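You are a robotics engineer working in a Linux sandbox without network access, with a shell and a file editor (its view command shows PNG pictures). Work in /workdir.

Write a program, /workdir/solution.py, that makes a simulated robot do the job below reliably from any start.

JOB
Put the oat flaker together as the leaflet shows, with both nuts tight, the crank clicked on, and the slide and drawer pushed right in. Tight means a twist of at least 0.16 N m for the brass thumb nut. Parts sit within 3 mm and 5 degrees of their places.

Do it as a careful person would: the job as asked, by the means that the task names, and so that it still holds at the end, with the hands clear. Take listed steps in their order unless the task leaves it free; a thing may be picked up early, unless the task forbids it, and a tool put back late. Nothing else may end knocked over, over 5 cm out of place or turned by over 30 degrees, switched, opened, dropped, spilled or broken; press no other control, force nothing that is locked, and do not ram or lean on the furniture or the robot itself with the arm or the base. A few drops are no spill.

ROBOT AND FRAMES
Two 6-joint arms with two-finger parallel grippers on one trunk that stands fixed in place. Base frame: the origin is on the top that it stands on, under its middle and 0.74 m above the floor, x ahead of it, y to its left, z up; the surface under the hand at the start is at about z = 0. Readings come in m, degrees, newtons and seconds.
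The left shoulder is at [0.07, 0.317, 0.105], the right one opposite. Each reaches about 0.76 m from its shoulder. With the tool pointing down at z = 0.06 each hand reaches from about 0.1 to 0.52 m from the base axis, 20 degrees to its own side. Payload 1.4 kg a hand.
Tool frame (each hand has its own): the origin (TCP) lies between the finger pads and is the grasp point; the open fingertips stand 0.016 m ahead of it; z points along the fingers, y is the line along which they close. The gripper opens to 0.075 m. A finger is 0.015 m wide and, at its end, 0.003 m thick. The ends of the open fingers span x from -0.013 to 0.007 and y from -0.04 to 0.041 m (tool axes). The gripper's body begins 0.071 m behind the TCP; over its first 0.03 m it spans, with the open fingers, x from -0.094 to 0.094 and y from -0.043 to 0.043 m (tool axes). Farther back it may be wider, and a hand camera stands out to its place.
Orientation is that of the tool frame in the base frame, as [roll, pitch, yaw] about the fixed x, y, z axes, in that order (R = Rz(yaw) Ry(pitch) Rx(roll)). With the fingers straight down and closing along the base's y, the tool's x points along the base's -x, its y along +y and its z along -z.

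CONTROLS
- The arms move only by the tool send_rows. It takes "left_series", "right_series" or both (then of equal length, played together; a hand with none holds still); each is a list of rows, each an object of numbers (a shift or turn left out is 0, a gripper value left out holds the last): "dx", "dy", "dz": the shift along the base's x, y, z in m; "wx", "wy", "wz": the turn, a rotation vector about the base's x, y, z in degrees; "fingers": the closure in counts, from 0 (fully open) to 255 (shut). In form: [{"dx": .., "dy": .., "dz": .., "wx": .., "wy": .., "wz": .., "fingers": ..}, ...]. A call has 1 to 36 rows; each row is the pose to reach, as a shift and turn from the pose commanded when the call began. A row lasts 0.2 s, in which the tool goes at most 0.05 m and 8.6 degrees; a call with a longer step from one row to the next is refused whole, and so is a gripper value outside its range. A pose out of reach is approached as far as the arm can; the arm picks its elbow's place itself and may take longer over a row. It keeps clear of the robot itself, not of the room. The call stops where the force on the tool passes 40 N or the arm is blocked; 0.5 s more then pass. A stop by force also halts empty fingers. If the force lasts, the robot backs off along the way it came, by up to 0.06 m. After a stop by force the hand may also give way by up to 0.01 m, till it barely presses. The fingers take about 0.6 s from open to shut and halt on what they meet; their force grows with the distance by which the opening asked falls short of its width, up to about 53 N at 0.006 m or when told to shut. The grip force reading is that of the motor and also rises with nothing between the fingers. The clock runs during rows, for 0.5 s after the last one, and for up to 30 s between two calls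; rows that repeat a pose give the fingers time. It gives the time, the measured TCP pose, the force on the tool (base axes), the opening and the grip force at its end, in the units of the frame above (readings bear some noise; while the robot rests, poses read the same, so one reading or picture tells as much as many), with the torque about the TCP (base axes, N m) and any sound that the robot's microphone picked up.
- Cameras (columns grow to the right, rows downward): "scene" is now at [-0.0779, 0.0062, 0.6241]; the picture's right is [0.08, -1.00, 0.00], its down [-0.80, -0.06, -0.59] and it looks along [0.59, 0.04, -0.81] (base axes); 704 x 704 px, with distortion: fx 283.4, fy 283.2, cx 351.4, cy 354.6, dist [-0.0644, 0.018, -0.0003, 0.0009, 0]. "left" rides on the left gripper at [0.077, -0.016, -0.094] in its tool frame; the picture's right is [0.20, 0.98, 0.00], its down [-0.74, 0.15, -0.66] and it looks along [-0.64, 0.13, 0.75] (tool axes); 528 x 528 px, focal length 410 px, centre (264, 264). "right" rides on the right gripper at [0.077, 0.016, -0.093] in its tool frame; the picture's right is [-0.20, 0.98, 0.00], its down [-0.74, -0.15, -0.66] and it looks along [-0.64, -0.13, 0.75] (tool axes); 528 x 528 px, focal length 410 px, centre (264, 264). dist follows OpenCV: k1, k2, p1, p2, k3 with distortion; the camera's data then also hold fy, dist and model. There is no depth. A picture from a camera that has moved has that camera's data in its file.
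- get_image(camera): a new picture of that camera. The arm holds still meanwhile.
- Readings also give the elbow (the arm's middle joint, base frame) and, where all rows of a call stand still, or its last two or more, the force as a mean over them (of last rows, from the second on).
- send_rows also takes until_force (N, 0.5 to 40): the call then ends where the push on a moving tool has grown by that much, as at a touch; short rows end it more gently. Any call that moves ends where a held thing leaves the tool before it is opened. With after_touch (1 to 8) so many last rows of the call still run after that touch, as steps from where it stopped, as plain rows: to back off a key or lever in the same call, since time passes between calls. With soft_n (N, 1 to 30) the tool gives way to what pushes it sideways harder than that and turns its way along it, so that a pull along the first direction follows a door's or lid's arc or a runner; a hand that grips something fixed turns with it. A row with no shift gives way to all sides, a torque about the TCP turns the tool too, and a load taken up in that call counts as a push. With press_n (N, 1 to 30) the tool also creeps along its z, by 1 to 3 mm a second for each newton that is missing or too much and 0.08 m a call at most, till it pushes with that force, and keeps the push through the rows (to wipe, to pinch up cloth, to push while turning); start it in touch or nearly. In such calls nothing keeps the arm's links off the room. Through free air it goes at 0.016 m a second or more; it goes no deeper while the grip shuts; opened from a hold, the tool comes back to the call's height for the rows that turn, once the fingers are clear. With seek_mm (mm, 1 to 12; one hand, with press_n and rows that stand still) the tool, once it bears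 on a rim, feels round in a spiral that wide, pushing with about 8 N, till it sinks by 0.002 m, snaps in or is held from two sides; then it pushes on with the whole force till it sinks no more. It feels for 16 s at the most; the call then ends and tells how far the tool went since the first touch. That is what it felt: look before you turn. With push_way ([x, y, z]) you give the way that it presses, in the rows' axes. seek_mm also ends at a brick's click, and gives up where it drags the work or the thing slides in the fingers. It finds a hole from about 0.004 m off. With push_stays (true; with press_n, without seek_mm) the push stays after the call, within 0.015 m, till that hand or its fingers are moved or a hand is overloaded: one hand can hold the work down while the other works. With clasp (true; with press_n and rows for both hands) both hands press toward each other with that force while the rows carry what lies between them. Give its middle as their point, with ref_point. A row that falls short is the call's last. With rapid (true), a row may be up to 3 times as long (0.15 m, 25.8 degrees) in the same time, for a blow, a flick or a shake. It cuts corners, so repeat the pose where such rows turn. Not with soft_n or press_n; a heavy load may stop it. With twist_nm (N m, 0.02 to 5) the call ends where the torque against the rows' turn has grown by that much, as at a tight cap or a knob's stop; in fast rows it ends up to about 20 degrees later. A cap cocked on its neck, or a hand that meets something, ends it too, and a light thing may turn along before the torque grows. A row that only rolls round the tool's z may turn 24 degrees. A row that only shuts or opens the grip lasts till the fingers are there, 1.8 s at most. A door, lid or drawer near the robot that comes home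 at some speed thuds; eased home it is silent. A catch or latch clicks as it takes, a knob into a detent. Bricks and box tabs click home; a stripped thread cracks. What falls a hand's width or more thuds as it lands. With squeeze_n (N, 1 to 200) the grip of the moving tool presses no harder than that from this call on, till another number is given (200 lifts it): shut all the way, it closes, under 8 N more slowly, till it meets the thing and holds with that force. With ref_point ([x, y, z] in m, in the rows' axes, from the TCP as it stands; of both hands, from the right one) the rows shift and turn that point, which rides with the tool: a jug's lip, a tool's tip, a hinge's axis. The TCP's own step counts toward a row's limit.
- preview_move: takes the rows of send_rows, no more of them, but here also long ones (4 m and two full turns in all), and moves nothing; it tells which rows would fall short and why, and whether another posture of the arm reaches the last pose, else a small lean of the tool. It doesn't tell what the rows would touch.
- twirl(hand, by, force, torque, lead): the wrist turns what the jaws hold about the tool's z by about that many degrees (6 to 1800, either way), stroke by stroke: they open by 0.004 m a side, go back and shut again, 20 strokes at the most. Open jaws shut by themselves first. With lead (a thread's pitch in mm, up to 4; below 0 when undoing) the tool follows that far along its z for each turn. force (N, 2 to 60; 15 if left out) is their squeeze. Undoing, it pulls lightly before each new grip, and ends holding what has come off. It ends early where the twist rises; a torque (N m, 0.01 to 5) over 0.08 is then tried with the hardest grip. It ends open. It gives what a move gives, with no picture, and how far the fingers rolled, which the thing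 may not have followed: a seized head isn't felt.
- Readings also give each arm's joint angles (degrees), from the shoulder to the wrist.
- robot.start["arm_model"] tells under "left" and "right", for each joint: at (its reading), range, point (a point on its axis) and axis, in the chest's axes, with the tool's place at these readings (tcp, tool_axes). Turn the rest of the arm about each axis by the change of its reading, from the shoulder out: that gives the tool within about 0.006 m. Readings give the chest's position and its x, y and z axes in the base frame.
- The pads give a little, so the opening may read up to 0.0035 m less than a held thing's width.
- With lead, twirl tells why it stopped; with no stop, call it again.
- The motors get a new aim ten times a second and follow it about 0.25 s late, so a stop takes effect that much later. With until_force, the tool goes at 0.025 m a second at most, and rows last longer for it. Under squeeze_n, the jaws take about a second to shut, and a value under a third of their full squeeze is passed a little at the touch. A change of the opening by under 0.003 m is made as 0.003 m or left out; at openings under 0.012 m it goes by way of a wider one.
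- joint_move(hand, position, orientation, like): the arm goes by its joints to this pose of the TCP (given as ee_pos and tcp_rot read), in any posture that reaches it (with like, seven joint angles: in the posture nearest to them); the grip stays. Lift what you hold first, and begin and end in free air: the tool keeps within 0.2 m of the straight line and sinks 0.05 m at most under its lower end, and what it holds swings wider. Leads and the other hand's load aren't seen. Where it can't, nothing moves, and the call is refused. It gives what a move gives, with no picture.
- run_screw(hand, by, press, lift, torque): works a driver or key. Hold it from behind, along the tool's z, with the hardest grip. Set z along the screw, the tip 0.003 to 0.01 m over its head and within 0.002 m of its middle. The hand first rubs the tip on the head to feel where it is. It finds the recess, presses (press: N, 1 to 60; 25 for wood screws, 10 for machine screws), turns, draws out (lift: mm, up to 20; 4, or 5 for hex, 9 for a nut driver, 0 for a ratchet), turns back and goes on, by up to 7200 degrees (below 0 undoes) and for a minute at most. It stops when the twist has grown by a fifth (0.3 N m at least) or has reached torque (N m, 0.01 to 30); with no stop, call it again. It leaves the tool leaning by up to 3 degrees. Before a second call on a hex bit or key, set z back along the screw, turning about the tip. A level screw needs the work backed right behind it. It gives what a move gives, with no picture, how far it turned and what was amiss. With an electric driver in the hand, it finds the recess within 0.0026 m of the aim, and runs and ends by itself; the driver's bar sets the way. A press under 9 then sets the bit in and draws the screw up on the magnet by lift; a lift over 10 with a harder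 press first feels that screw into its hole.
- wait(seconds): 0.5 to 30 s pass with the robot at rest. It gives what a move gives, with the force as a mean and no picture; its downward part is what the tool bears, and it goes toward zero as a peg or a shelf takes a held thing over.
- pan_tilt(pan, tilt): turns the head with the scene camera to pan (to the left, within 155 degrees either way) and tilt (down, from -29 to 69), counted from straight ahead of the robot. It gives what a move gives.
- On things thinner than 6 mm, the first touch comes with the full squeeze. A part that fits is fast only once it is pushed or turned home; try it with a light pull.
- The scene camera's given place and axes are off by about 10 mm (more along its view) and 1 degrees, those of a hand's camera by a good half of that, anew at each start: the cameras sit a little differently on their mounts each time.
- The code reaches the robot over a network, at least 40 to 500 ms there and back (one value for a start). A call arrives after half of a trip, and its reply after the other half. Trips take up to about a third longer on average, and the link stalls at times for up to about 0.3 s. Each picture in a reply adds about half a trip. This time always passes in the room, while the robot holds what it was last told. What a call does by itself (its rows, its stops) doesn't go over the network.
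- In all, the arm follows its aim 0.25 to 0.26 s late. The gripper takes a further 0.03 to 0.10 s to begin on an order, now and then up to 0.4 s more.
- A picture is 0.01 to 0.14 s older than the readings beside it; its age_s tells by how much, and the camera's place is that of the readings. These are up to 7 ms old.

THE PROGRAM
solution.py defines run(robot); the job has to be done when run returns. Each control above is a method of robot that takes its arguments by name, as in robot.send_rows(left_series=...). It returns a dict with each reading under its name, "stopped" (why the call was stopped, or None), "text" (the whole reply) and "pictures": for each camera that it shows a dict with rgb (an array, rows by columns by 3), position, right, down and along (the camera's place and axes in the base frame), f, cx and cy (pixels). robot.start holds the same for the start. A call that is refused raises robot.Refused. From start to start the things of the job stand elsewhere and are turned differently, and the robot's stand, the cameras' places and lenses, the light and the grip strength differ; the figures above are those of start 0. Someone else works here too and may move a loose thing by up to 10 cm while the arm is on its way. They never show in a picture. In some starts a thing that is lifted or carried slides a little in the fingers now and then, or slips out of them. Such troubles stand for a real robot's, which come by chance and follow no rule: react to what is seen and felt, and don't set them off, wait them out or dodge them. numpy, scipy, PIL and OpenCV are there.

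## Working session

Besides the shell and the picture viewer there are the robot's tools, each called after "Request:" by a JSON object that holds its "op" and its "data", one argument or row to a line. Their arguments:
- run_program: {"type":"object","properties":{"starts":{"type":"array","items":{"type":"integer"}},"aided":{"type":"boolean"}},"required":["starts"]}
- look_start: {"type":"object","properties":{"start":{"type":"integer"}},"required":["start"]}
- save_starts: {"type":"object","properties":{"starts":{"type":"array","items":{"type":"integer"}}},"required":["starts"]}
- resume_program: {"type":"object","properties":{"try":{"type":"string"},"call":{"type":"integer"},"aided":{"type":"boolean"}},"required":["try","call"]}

Start 0 reads:
t: 0.0
left_ee_pos: [0.2002, 0.6246, 0.1086]
left_tcp_rot: [179.3, -0.3, -179.8]
left_ft_force: [-0.6, 0.1, 0.9]
left_wrist_torque: [0.03, 0.02, 0.0]
left_width: 0.075
left_finger_force: 0.0
left_joint angles: [-60.1, 22.1, 0.0, 81.9, 75.6, 90.6, -60.0]
left_elbow: [0.1191, 0.404, 0.35]
right_ee_pos: [0.3975, -0.2957, 0.1208]
right_tcp_rot: [179.6, -1.6, 179.9]
right_ft_force: [-1.0, 0.4, -0.7]
right_wrist_torque: [0.01, 0.01, 0.0]
right_width: 0.075
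right_finger_force: 0.1
right_joint angles: [0.4, 26.2, 0.0, 73.5, 81.9, 89.6, 0.5]
right_elbow: [0.1968, -0.299, 0.342]
chest position: [-0.0, -0.0001, 0.105]
chest axes: [[1.0, 0.0, 0.0], [0.0, 1.0, 0.0], [0.0, 0.0, 1.0]]
head pan, tilt: [4.3, 53.7]
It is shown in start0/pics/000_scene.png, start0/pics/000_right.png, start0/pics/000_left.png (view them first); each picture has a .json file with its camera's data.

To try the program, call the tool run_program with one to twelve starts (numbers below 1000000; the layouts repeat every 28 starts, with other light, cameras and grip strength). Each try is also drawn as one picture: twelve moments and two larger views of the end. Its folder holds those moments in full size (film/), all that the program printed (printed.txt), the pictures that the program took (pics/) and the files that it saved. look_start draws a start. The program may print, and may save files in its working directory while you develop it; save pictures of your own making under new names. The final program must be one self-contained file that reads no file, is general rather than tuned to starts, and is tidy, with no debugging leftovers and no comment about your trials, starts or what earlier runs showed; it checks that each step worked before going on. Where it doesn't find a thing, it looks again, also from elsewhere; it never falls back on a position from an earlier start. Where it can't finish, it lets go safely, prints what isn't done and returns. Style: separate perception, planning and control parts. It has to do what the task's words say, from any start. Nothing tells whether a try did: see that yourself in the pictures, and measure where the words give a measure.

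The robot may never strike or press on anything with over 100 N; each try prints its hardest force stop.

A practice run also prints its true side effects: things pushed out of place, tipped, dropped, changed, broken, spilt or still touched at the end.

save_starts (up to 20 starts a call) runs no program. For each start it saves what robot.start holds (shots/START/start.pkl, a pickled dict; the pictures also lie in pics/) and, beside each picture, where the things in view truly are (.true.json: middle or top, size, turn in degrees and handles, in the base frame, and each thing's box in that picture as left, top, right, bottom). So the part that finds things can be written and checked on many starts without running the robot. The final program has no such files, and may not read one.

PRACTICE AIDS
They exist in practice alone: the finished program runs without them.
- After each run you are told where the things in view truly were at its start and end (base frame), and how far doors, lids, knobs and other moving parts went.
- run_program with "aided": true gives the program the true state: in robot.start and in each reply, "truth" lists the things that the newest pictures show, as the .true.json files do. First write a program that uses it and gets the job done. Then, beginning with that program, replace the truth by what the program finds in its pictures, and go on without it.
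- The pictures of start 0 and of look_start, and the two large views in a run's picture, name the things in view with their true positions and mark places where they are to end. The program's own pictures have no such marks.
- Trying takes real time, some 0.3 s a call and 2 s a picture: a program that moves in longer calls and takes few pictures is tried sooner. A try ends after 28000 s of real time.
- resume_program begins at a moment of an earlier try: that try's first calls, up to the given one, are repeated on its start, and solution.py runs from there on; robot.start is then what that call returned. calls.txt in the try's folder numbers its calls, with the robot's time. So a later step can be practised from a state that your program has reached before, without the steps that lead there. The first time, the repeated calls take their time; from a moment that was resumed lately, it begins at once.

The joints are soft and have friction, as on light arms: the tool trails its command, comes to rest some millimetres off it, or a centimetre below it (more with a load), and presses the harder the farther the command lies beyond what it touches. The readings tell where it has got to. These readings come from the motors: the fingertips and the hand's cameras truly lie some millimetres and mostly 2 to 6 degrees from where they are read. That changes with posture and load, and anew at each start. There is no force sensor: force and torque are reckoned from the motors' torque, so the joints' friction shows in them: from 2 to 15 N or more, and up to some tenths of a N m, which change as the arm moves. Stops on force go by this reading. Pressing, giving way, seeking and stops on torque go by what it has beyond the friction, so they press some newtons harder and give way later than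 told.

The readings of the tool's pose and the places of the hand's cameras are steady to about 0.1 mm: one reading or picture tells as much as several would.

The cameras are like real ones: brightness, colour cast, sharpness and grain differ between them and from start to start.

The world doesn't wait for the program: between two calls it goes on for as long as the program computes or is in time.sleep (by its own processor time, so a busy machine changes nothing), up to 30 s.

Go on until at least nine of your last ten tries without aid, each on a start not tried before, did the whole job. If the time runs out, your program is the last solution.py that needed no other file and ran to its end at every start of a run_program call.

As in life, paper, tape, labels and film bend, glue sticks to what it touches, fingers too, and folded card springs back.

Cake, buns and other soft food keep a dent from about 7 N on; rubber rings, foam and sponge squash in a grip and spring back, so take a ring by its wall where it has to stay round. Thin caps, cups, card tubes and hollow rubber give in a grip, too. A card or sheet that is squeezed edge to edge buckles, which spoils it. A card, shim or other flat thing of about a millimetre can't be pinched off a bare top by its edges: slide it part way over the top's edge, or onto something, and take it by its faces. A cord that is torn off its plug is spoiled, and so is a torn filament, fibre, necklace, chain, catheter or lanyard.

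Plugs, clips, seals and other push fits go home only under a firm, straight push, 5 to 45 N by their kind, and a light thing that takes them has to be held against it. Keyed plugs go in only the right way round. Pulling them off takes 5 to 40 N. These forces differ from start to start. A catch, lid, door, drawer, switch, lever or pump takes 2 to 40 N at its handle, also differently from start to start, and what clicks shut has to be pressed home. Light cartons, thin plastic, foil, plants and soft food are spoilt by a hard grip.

```bash
cd /workdir && ls -laR . | head -50 && cat start0/pics/*.json && nproc && free -g && python3 -c "import cv2, scipy, numpy; print(cv2.__version__, scipy.__version__, numpy.__version__)"; pip list 2>/dev/null
```

```text
.:
total 16
drwxr-xr-x  4 agent agent 4096 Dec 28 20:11 .
drwxr-xr-x 22 root  root  4096 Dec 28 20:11 ..
drwxr-xr-x  2 agent agent 4096 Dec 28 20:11 pics
drwxr-xr-x  3 agent agent 4096 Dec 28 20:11 start0

./pics:
total 8
drwxr-xr-x 2 agent agent 4096 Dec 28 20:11 .
drwxr-xr-x 4 agent agent 4096 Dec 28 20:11 ..

./start0:
total 12
drwxr-xr-x 3 agent agent 4096 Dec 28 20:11 .
drwxr-xr-x 4 agent agent 4096 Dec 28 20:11 ..
drwxr-xr-x 2 agent agent 4096 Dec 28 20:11 pics

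./start0/pics:
total 1224
drwxr-xr-x 2 agent agent   4096 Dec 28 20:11 .
drwxr-xr-x 3 agent agent   4096 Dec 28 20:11 ..
-rw-r--r-- 1 agent agent    196 Jan  1  1970 000_left.json
-rw-r--r-- 1 agent agent 274152 Jan  1  1970 000_left.png
-rw-r--r-- 1 agent agent    199 Jan  1  1970 000_right.json
-rw-r--r-- 1 agent agent 336919 Jan  1  1970 000_right.png
-rw-r--r-- 1 agent agent    276 Jan  1  1970 000_scene.json
-rw-r--r-- 1 agent agent 615107 Jan  1  1970 000_scene.png
{"position": [0.1226, 0.6065, 0.2018], "right": [-0.2055, 0.9786, 0.012], "down": [0.7428, 0.148, 0.6529], "along": [0.6372, 0.1431, -0.7573], "f": 409.7, "cx": 264.0, "cy": 264.0, "age_s": 0.013}{"position": [0.3225, -0.2799, 0.2163], "right": [0.2043, 0.9789, 0.0003], "down": [0.7569, -0.1583, 0.634], "along": [0.6207, -0.1293, -0.7733], "f": 409.7, "cx": 264.0, "cy": 264.0, "age_s": 0.039}{"position": [-0.0779, 0.0062, 0.6241], "right": [0.0754, -0.9972, 0.0], "down": [-0.804, -0.0608, -0.5915], "along": [0.5898, 0.0446, -0.8063], "f": 283.4, "cx": 351.4, "cy": 354.6, "fy": 283.2, "dist": [-0.0644, 0.018, -0.0003, 0.0009, 0], "model": "radial", "age_s": 0.048}2
               total        used        free      shared  buff/cache   available
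Mem:               3           0           3           0           0           3
Swap:              0           0           0
4.12.0 1.16.1 2.3.5
```

View /workdir/start0/pics/000_scene.png

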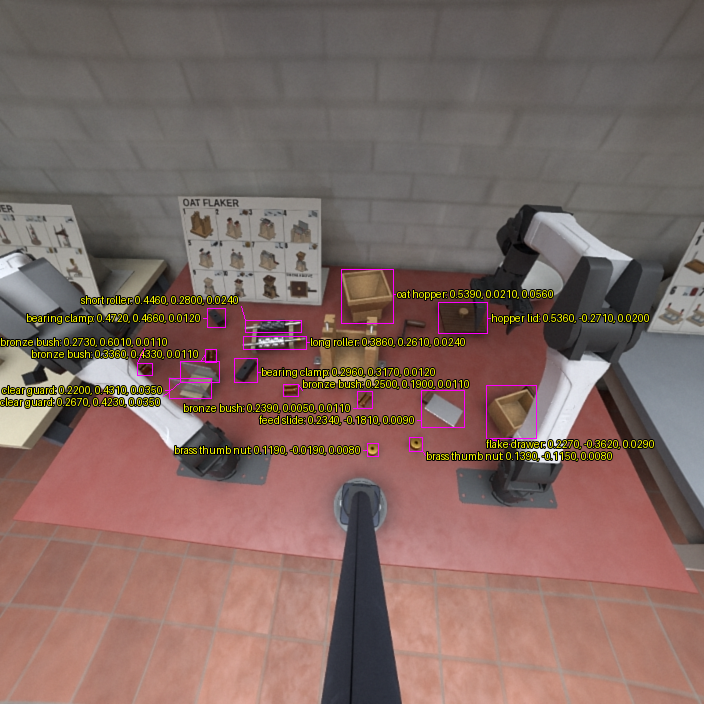

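View /workdir/start0/pics/000_right.png

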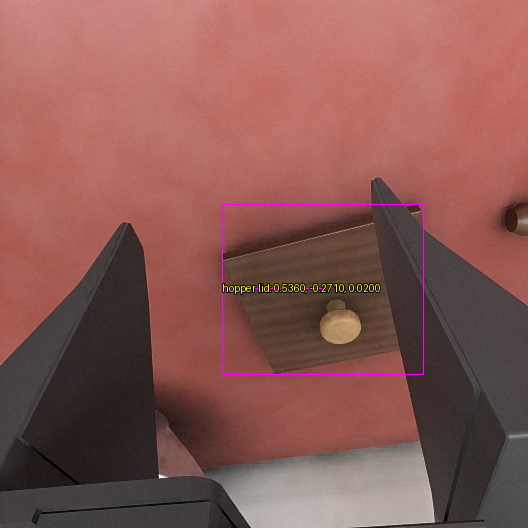

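View /workdir/start0/pics/000_left.png

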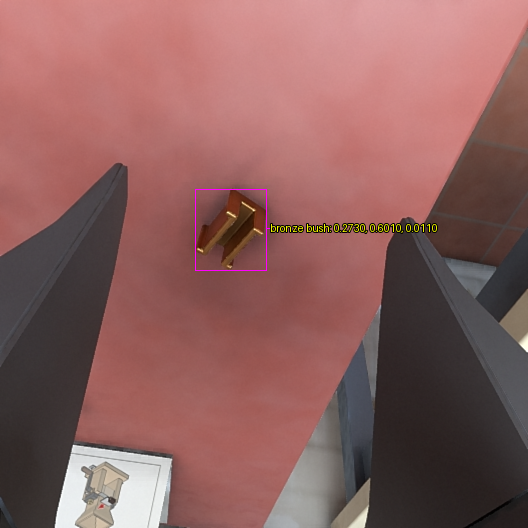

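Request:
{"op": "save_starts", "data": {
  "starts": [0,1,2,3,4,5,6,7,8,9,10,11,12,13]
}}

```text
shots/0: start.pkl, pics/000_scene.true.json, pics/000_right.true.json, pics/000_left.true.json
shots/1: start.pkl, pics/000_scene.true.json, pics/000_right.true.json, pics/000_left.true.json
shots/2: start.pkl, pics/000_scene.true.json, pics/000_right.true.json, pics/000_left.true.json
shots/3: start.pkl, pics/000_scene.true.json, pics/000_right.true.json, pics/000_left.true.json
shots/4: start.pkl, pics/000_scene.true.json, pics/000_right.true.json, pics/000_left.true.json
shots/5: start.pkl, pics/000_scene.true.json, pics/000_right.true.json, pics/000_left.true.json
shots/6: start.pkl, pics/000_scene.true.json, pics/000_right.true.json, pics/000_left.true.json
shots/7: start.pkl, pics/000_scene.true.json, pics/000_right.true.json, pics/000_left.true.json
shots/8: start.pkl, pics/000_scene.true.json, pics/000_right.true.json, pics/000_left.true.json
shots/9: start.pkl, pics/000_scene.true.json, pics/000_right.true.json, pics/000_left.true.json
shots/10: start.pkl, pics/000_scene.true.json, pics/000_right.true.json, pics/000_left.true.json
shots/11: start.pkl, pics/000_scene.true.json, pics/000_right.true.json, pics/000_left.true.json
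shots/12: start.pkl, pics/000_scene.true.json, pics/000_right.true.json, pics/000_left.true.json
shots/13: start.pkl, pics/000_scene.true.json, pics/000_right.true.json, pics/000_left.true.json
```

Request:
{"op": "save_starts", "data": {
  "starts": [14,15,16,17,18,19,20,21,22,23,24,25,26,27]
}}

```text
shots/14: start.pkl, pics/000_scene.true.json, pics/000_right.true.json, pics/000_left.true.json
shots/15: start.pkl, pics/000_scene.true.json, pics/000_right.true.json, pics/000_left.true.json
shots/16: start.pkl, pics/000_scene.true.json, pics/000_right.true.json, pics/000_left.true.json
shots/17: start.pkl, pics/000_scene.true.json, pics/000_right.true.json, pics/000_left.true.json
shots/18: start.pkl, pics/000_scene.true.json, pics/000_right.true.json, pics/000_left.true.json
shots/19: start.pkl, pics/000_scene.true.json, pics/000_right.true.json, pics/000_left.true.json
shots/20: start.pkl, pics/000_scene.true.json, pics/000_right.true.json, pics/000_left.true.json
shots/21: start.pkl, pics/000_scene.true.json, pics/000_right.true.json, pics/000_left.true.json
shots/22: start.pkl, pics/000_scene.true.json, pics/000_right.true.json, pics/000_left.true.json
shots/23: start.pkl, pics/000_scene.true.json, pics/000_right.true.json, pics/000_left.true.json
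shots/24: start.pkl, pics/000_scene.true.json, pics/000_right.true.json, pics/000_left.true.json
shots/25: start.pkl, pics/000_scene.true.json, pics/000_right.true.json, pics/000_left.true.json
shots/26: start.pkl, pics/000_scene.true.json, pics/000_right.true.json, pics/000_left.true.json
shots/27: start.pkl, pics/000_scene.true.json, pics/000_right.true.json, pics/000_left.true.json
```

```bash
cd /workdir && ls -R shots/0; cat shots/0/pics/000_scene.true.json; echo; python3 -c "
import pickle
d=pickle.load(open('shots/0/start.pkl','rb'))
for k,v in d.items():
    if k=='pictures':
        for c,p in v.items():
            print(c,{kk:(vv if kk!='rgb' else vv.shape) for kk,vv in p.items()})
    else: print(k,':',v)
"
```

```text
shots/0:
pics
start.pkl

shots/0/pics:
000_left.json
000_left.png
000_left.true.json
000_right.json
000_right.png
000_right.true.json
000_scene.json
000_scene.png
000_scene.true.json
{"time_s": 0.0, "things": [{"name": "bronze bush", "centre": [0.239, 0.005, 0.011], "size": [0.031, 0.022, 0.022], "yaw": -32.0, "tilt": 0, "foot_top_z": [0.0, 0.022], "box": [357, 391, 372, 408]}, {"name": "bronze bush", "centre": [0.336, 0.433, 0.011], "size": [0.031, 0.022, 0.022], "yaw": -167.0, "tilt": 0, "foot_top_z": [0.0, 0.022], "box": [205, 349, 216, 362]}, {"name": "bronze bush", "centre": [0.25, 0.19, 0.011], "size": [0.031, 0.022, 0.022], "yaw": -81.0, "tilt": 0, "foot_top_z": [0.0, 0.022], "box": [283, 384, 298, 396]}, {"name": "bronze bush", "centre": [0.273, 0.601, 0.011], "size": [0.031, 0.022, 0.022], "yaw": -26.0, "tilt": 0, "foot_top_z": [0.0, 0.022], "box": [137, 363, 152, 375]}, {"name": "long roller", "centre": [0.386, 0.261, 0.024], "size": [0.03, 0.03, 0.172], "yaw": -168.0, "tilt": 90, "foot_top_z": [0.006, 0.042], "box": [243, 336, 306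, 349]}, {"name": "short roller", "centre": [0.446, 0.28, 0.024], "size": [0.03, 0.03, 0.16], "yaw": 12.0, "tilt": 90, "foot_top_z": [0.006, 0.042], "box": [245, 320, 301, 332]}, {"name": "clear guard", "centre": [0.22, 0.431, 0.035], "size": [0.087, 0.004, 0.06], "yaw": -99.0, "tilt": 0, "foot_top_z": [0.005, 0.065], "handles": [[0.22, 0.431, 0.055]], "box": [169, 378, 211, 398]}, {"name": "bearing clamp", "centre": [0.472, 0.466, 0.012], "size": [0.024, 0.062, 0.024], "yaw": -42.0, "tilt": 0, "foot_top_z": [0.0, 0.025], "box": [207, 308, 225, 327]}, {"name": "clear guard", "centre": [0.267, 0.423, 0.035], "size": [0.087, 0.004, 0.06], "yaw": -99.0, "tilt": 0, "foot_top_z": [0.005, 0.065], "handles": [[0.267, 0.423, 0.055]], "box": [180, 361, 219, 382]}, {"name": "bearing clamp", "centre": [0.296, 0.317, 0.012], "size": [0.024, 0.062, 0.024], "yaw": 73.0, "tilt": 0, "foot_top_z": [0.0, 0.025], "box": [234, 358, 257, 382]}, {"name": "oat hopper", "centre": [0.539, 0.021, 0.056], "size": [0.12, 0.12, 0.112], "yaw": -166.0, "tilt": 0, "foot_top_z": [0.0, 0.112], "handles": [[0.525, 0.076, 0.105]], "box": [341, 269, 393, 323]}, {"name": "feed slide", "centre": [0.234, -0.181, 0.009], "size": [0.051, 0.094, 0.018], "yaw": 147.0, "tilt": 0, "foot_top_z": [0.0, 0.018], "handles": [[0.255, -0.149, 0.011]], "box": [421, 390, 464, 427]}, {"name": "hopper lid", "centre": [0.536, -0.271, 0.02], "size": [0.122, 0.122, 0.039], "yaw": -86.0, "tilt": 0, "foot_top_z": [0.0, 0.039], "handles": [[0.536, -0.271, 0.034]], "box": [438, 302, 487, 333]}, {"name": "flake drawer", "centre": [0.227, -0.362, 0.029], "size": [0.092, 0.12, 0.057], "yaw": 21.0, "tilt": 0, "foot_top_z": [0.0, 0.057], "handles": [[0.247, -0.414, 0.03]], "box": [486, 385, 536, 438]}, {"name": "brass thumb nut", "centre":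 [0.119, -0.019, 0.008], "size": [0.024, 0.023, 0.016], "yaw": 84.0, "tilt": 0, "foot_top_z": [0.0, 0.016], "box": [367, 443, 378, 456]}, {"name": "brass thumb nut", "centre": [0.139, -0.115, 0.008], "size": [0.024, 0.023, 0.016], "yaw": 13.0, "tilt": 0, "foot_top_z": [0.0, 0.016], "box": [409, 437, 422, 451]}]}
stopped : None
text : t: 0.0
left_ee_pos: [0.2002, 0.6246, 0.1086]
left_tcp_rot: [179.3, -0.3, -179.8]
left_ft_force: [-0.6, 0.1, 0.9]
left_wrist_torque: [0.03, 0.02, 0.0]
left_width: 0.075
left_finger_force: 0.0
left_joint angles: [-60.1, 22.1, 0.0, 81.9, 75.6, 90.6, -60.0]
left_elbow: [0.1191, 0.404, 0.35]
right_ee_pos: [0.3975, -0.2957, 0.1208]
right_tcp_rot: [179.6, -1.6, 179.9]
right_ft_force: [-1.0, 0.4, -0.7]
right_wrist_torque: [0.01, 0.01, 0.0]
right_width: 0.075
right_finger_force: 0.1
right_joint angles: [0.4, 26.2, 0.0, 73.5, 81.9, 89.6, 0.5]
right_elbow: [0.1968, -0.299, 0.342]
chest position: [-0.0, -0.0001, 0.105]
chest axes: [[1.0, 0.0, 0.0], [0.0, 1.0, 0.0], [0.0, 0.0, 1.0]]
head pan, tilt: [4.3, 53.7]
t : 0.0
left_ee_pos : [0.2002, 0.6246, 0.1086]
left_tcp_rot : [179.3, -0.3, -179.8]
left_ft_force : [-0.6, 0.1, 0.9]
left_wrist_torque : [0.03, 0.02, 0.0]
left_width : 0.075
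left_finger_force : 0.0
left_joint angles : [-60.1, 22.1, 0.0, 81.9, 75.6, 90.6, -60.0]
left_elbow : [0.1191, 0.404, 0.35]
right_ee_pos : [0.3975, -0.2957, 0.1208]
right_tcp_rot : [179.6, -1.6, 179.9]
right_ft_force : [-1.0, 0.4, -0.7]
right_wrist_torque : [0.01, 0.01, 0.0]
right_width : 0.075
right_finger_force : 0.1
right_joint angles : [0.4, 26.2, 0.0, 73.5, 81.9, 89.6, 0.5]
right_elbow : [0.1968, -0.299, 0.342]
chest position : [-0.0, -0.0001, 0.105]
chest axes : [[1.0, 0.0, 0.0], [0.0, 1.0, 0.0], [0.0, 0.0, 1.0]]
head pan, tilt : [4.3, 53.7]
scene {'position': array([-0.0779,  0.0062,  0.6241]), 'right': array([ 0.0754, -0.9972,  0.    ]), 'down': array([-0.804 , -0.0608, -0.5915]), 'along': array([ 0.5898,  0.0446, -0.8063]), 'f': 283.4, 'cx': 351.4, 'cy': 354.6, 'fy': 283.2, 'dist': array([-0.0644,  0.018 , -0.0003,  0.0009,  0.    ]), 'model': 'radial', 'age_s': 0.048, 'rgb': (704, 704, 3)}
right {'position': array([ 0.3225, -0.2799,  0.2163]), 'right': array([2.043e-01, 9.789e-01, 3.000e-04]), 'down': array([ 0.7569, -0.1583,  0.634 ]), 'along': array([ 0.6207, -0.1293, -0.7733]), 'f': 409.7, 'cx': 264.0, 'cy': 264.0, 'age_s': 0.039, 'rgb': (528, 528, 3)}
left {'position': array([0.1226, 0.6065, 0.2018]), 'right': array([-0.2055,  0.9786,  0.012 ]), 'down': array([0.7428, 0.148 , 0.6529]), 'along': array([ 0.6372,  0.1431, -0.7573]), 'f': 409.7, 'cx': 264.0, 'cy': 264.0, 'age_s': 0.013, 'rgb': (528, 528, 3)}
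arm_model : {'left': {'at': [-60.13, 22.11, 0.0, 81.87, 75.6, 90.63, -59.98], 'range': [[-148.0, 173.0], [-88.0, 118.0], [0.0, 0.0], [2.0, 175.0], [-88.0, 88.0], [2.0, 178.0], [-118.0, 118.0]], 'point': [[0.06, 0.3, -0.0409], [0.07, 0.3173, 0.0], [0.07, 0.3173, 0.0], [0.1195, 0.4035, 0.2446], [0.2451, 0.6222, 0.2436], [0.265, 0.657, 0.1699], [0.2451, 0.6231, 0.1343]], 'axis': [[0.0, 0.0, -1.0], [-0.8672, 0.498, 0.0], [0.0, 0.0, 0.0], [-0.8672, 0.498, 0.0], [-0.8672, 0.498, 0.0], [0.498, 0.8671, 0.0073], [0.0059, -0.0118, 0.9999]], 'slides': [False, False, False, False, False, False, False], 'tcp': [0.2004, 0.6246, 0.0036], 'tool_axes': [[-1.0, -0.0027, 0.0058], [-0.0027, 0.9999, 0.0118], [-0.0059, 0.0118, -0.9999]]}, 'right': {'at': [0.44, 26.2, 0.0, 73.5, 81.9, 89.59, 0.53], 'range': [[-148.0, 173.0], [-88.0, 118.0], [0.0, 0.0], [2.0, 175.0], [-88.0, 88.0], [2.0, 178.0], [-118.0, 118.0]], 'point': [[0.06, -0.3, -0.0409], [0.08, -0.2998, 0.0], [0.08, -0.2998, 0.0], [0.1965, -0.2989, 0.2369], [0.4481, -0.297, 0.2548], [0.4856, -0.2968, 0.1797], [0.4451, -0.2968, 0.1455]], 'axis': [[0.0, 0.0, 1.0], [-0.0076, 1.0, 0.0], [0.0, 0.0, 0.0], [-0.0076, 1.0, 0.0], [-0.0076, 1.0, 0.0], [-0.9996, -0.0076, 0.0279], [-0.028, 0.0069, -0.9996]], 'slides': [False, False, False, False, False, False, False], 'tcp': [0.3974, -0.2958, 0.0158], 'tool_axes': [[-0.9996, 0.0016, 0.028], [0.0018, 1.0, 0.0068], [-0.028, 0.0069, -0.9996]]}}
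```

```bash
cd /workdir && mkdir -p view && python3 -c "
import pickle, cv2, numpy as np
ims=[]
for s in range(28):
    d=pickle.load(open(f'shots/{s}/start.pkl','rb'))
    im=d['pictures']['scene']['rgb']
    ims.append(cv2.resize(im[160:560,20:684],None,fx=1,fy=1))
    print(s,d['head pan, tilt'],d['left_ee_pos'],d['right_ee_pos'],d['pictures']['scene']['position'])
for k in range(4):
    sub=ims[k*8:k*8+8]
    while len(sub)<8: sub.append(np.zeros_like(ims[0]))
    g=np.vstack([np.hstack(sub[i*2:i*2+2]) for i in range(4)])
    cv2.imwrite(f'view/starts{k}.png',g[...,::-1])
d=pickle.load(open(f'shots/0/start.pkl','rb'))
im=d['pictures']['scene']['rgb']
cv2.imwrite('view/s0.png',cv2.resize(im[180:480,120:560],None,fx=3.5,fy=3.5,interpolation=cv2.INTER_CUBIC)[...,::-1])
"
```

```text
0 [4.3, 53.7] [0.2002, 0.6246, 0.1086] [0.3975, -0.2957, 0.1208] [-0.0779  0.0062  0.6241]
1 [3.8, 53.4] [0.3971, 0.2958, 0.1156] [0.3967, -0.296, 0.1209] [-0.0775  0.0055  0.6245]
2 [-3.9, 58.6] [0.3966, 0.2957, 0.1151] [0.3974, -0.2953, 0.1205] [-0.084  -0.0052  0.6173]
3 [-5.9, 56.3] [0.3959, 0.2959, 0.1153] [0.3967, -0.2963, 0.1209] [-0.0813 -0.0082  0.6205]
4 [2.3, 57.3] [0.2276, 0.6127, 0.1052] [0.3979, -0.2955, 0.1283] [-0.0823  0.0031  0.619 ]
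5 [-5.7, 53.2] [0.397, 0.2958, 0.116] [0.3978, -0.296, 0.1209] [-0.0775 -0.0083  0.6247]
6 [-0.9, 52.5] [0.397, 0.2959, 0.1182] [0.3978, -0.2952, 0.1236] [-0.0762 -0.0013  0.6258]
7 [-19.4, 60.4] [0.3972, 0.2957, 0.1158] [0.3984, -0.2956, 0.1227] [-0.0906 -0.0245  0.6149]
8 [-0.8, 44.8] [0.3976, 0.2959, 0.1153] [0.3972, -0.2959, 0.1205] [-0.0679 -0.0013  0.6376]
9 [6.9, 48.3] [0.3959, 0.2963, 0.1149] [0.3973, -0.2957, 0.1205] [-0.0721  0.0107  0.6322]
10 [-10.8, 56.7] [0.3986, 0.2958, 0.1268] [0.3974, -0.2957, 0.1266] [-0.0827 -0.0147  0.6199]
11 [-17.0, 57.8] [0.3943, 0.2959, 0.115] [0.3973, -0.296, 0.1207] [-0.0862 -0.0226  0.6184]
12 [-11.0, 53.6] [0.3969, 0.2955, 0.1258] [0.399, -0.2965, 0.127] [-0.079  -0.0157  0.6243]
13 [-14.2, 56.9] [0.3966, 0.2963, 0.1147] [0.3983, -0.2964, 0.1205] [-0.0841 -0.0193  0.6197]
14 [-5.3, 58.2] [0.3964, 0.2963, 0.1171] [0.3973, -0.2961, 0.1228] [-0.0837 -0.007   0.6178]
15 [-1.5, 52.5] [0.3971, 0.2964, 0.1154] [0.3975, -0.2959, 0.1205] [-0.0763 -0.0022  0.6258]
16 [-1.3, 58.1] [0.3983, 0.2956, 0.1142] [0.3974, -0.2958, 0.1209] [-0.0833 -0.0017  0.618 ]
17 [-1.5, 61.5] [0.3977, 0.2956, 0.1253] [0.3966, -0.2958, 0.1257] [-0.0878 -0.0019  0.6136]
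18 [-5.1, 54.0] [0.3948, 0.2958, 0.1155] [0.3974, -0.2955, 0.1208] [-0.0783 -0.0073  0.6237]
19 [-6.3, 53.7] [0.3963, 0.2963, 0.1153] [0.3973, -0.2958, 0.1207] [-0.0782 -0.009   0.6241]
20 [-7.8, 55.0] [0.3968, 0.2956, 0.1152] [0.3973, -0.2966, 0.1207] [-0.08   -0.0109  0.6222]
21 [1.8, 53.8] [0.3972, 0.2954, 0.1154] [0.3973, -0.2958, 0.1208] [-0.0778  0.0026  0.6239]
22 [-4.3, 52.4] [0.3966, 0.2958, 0.1154] [0.3976, -0.296, 0.1206] [-0.0763 -0.0063  0.626 ]
23 [3.3, 56.1] [0.3961, 0.2957, 0.1212] [0.3985, -0.2962, 0.1264] [-0.0807  0.0045  0.6208]
24 [9.7, 62.4] [0.3966, 0.296, 0.1268] [0.3993, -0.2962, 0.1272] [-0.0902  0.0119  0.6124]
25 [6.3, 60.3] [0.3961, 0.2958, 0.1161] [0.3968, -0.2962, 0.1218] [-0.0866  0.008   0.6151]
26 [-6.0, 56.5] [0.3974, 0.2962, 0.1195] [0.3972, -0.2959, 0.1208] [-0.0816 -0.0083  0.6201]
27 [-10.2, 56.3] [0.3977, 0.2955, 0.1143] [0.3976, -0.2958, 0.1208] [-0.0821 -0.014   0.6206]
```

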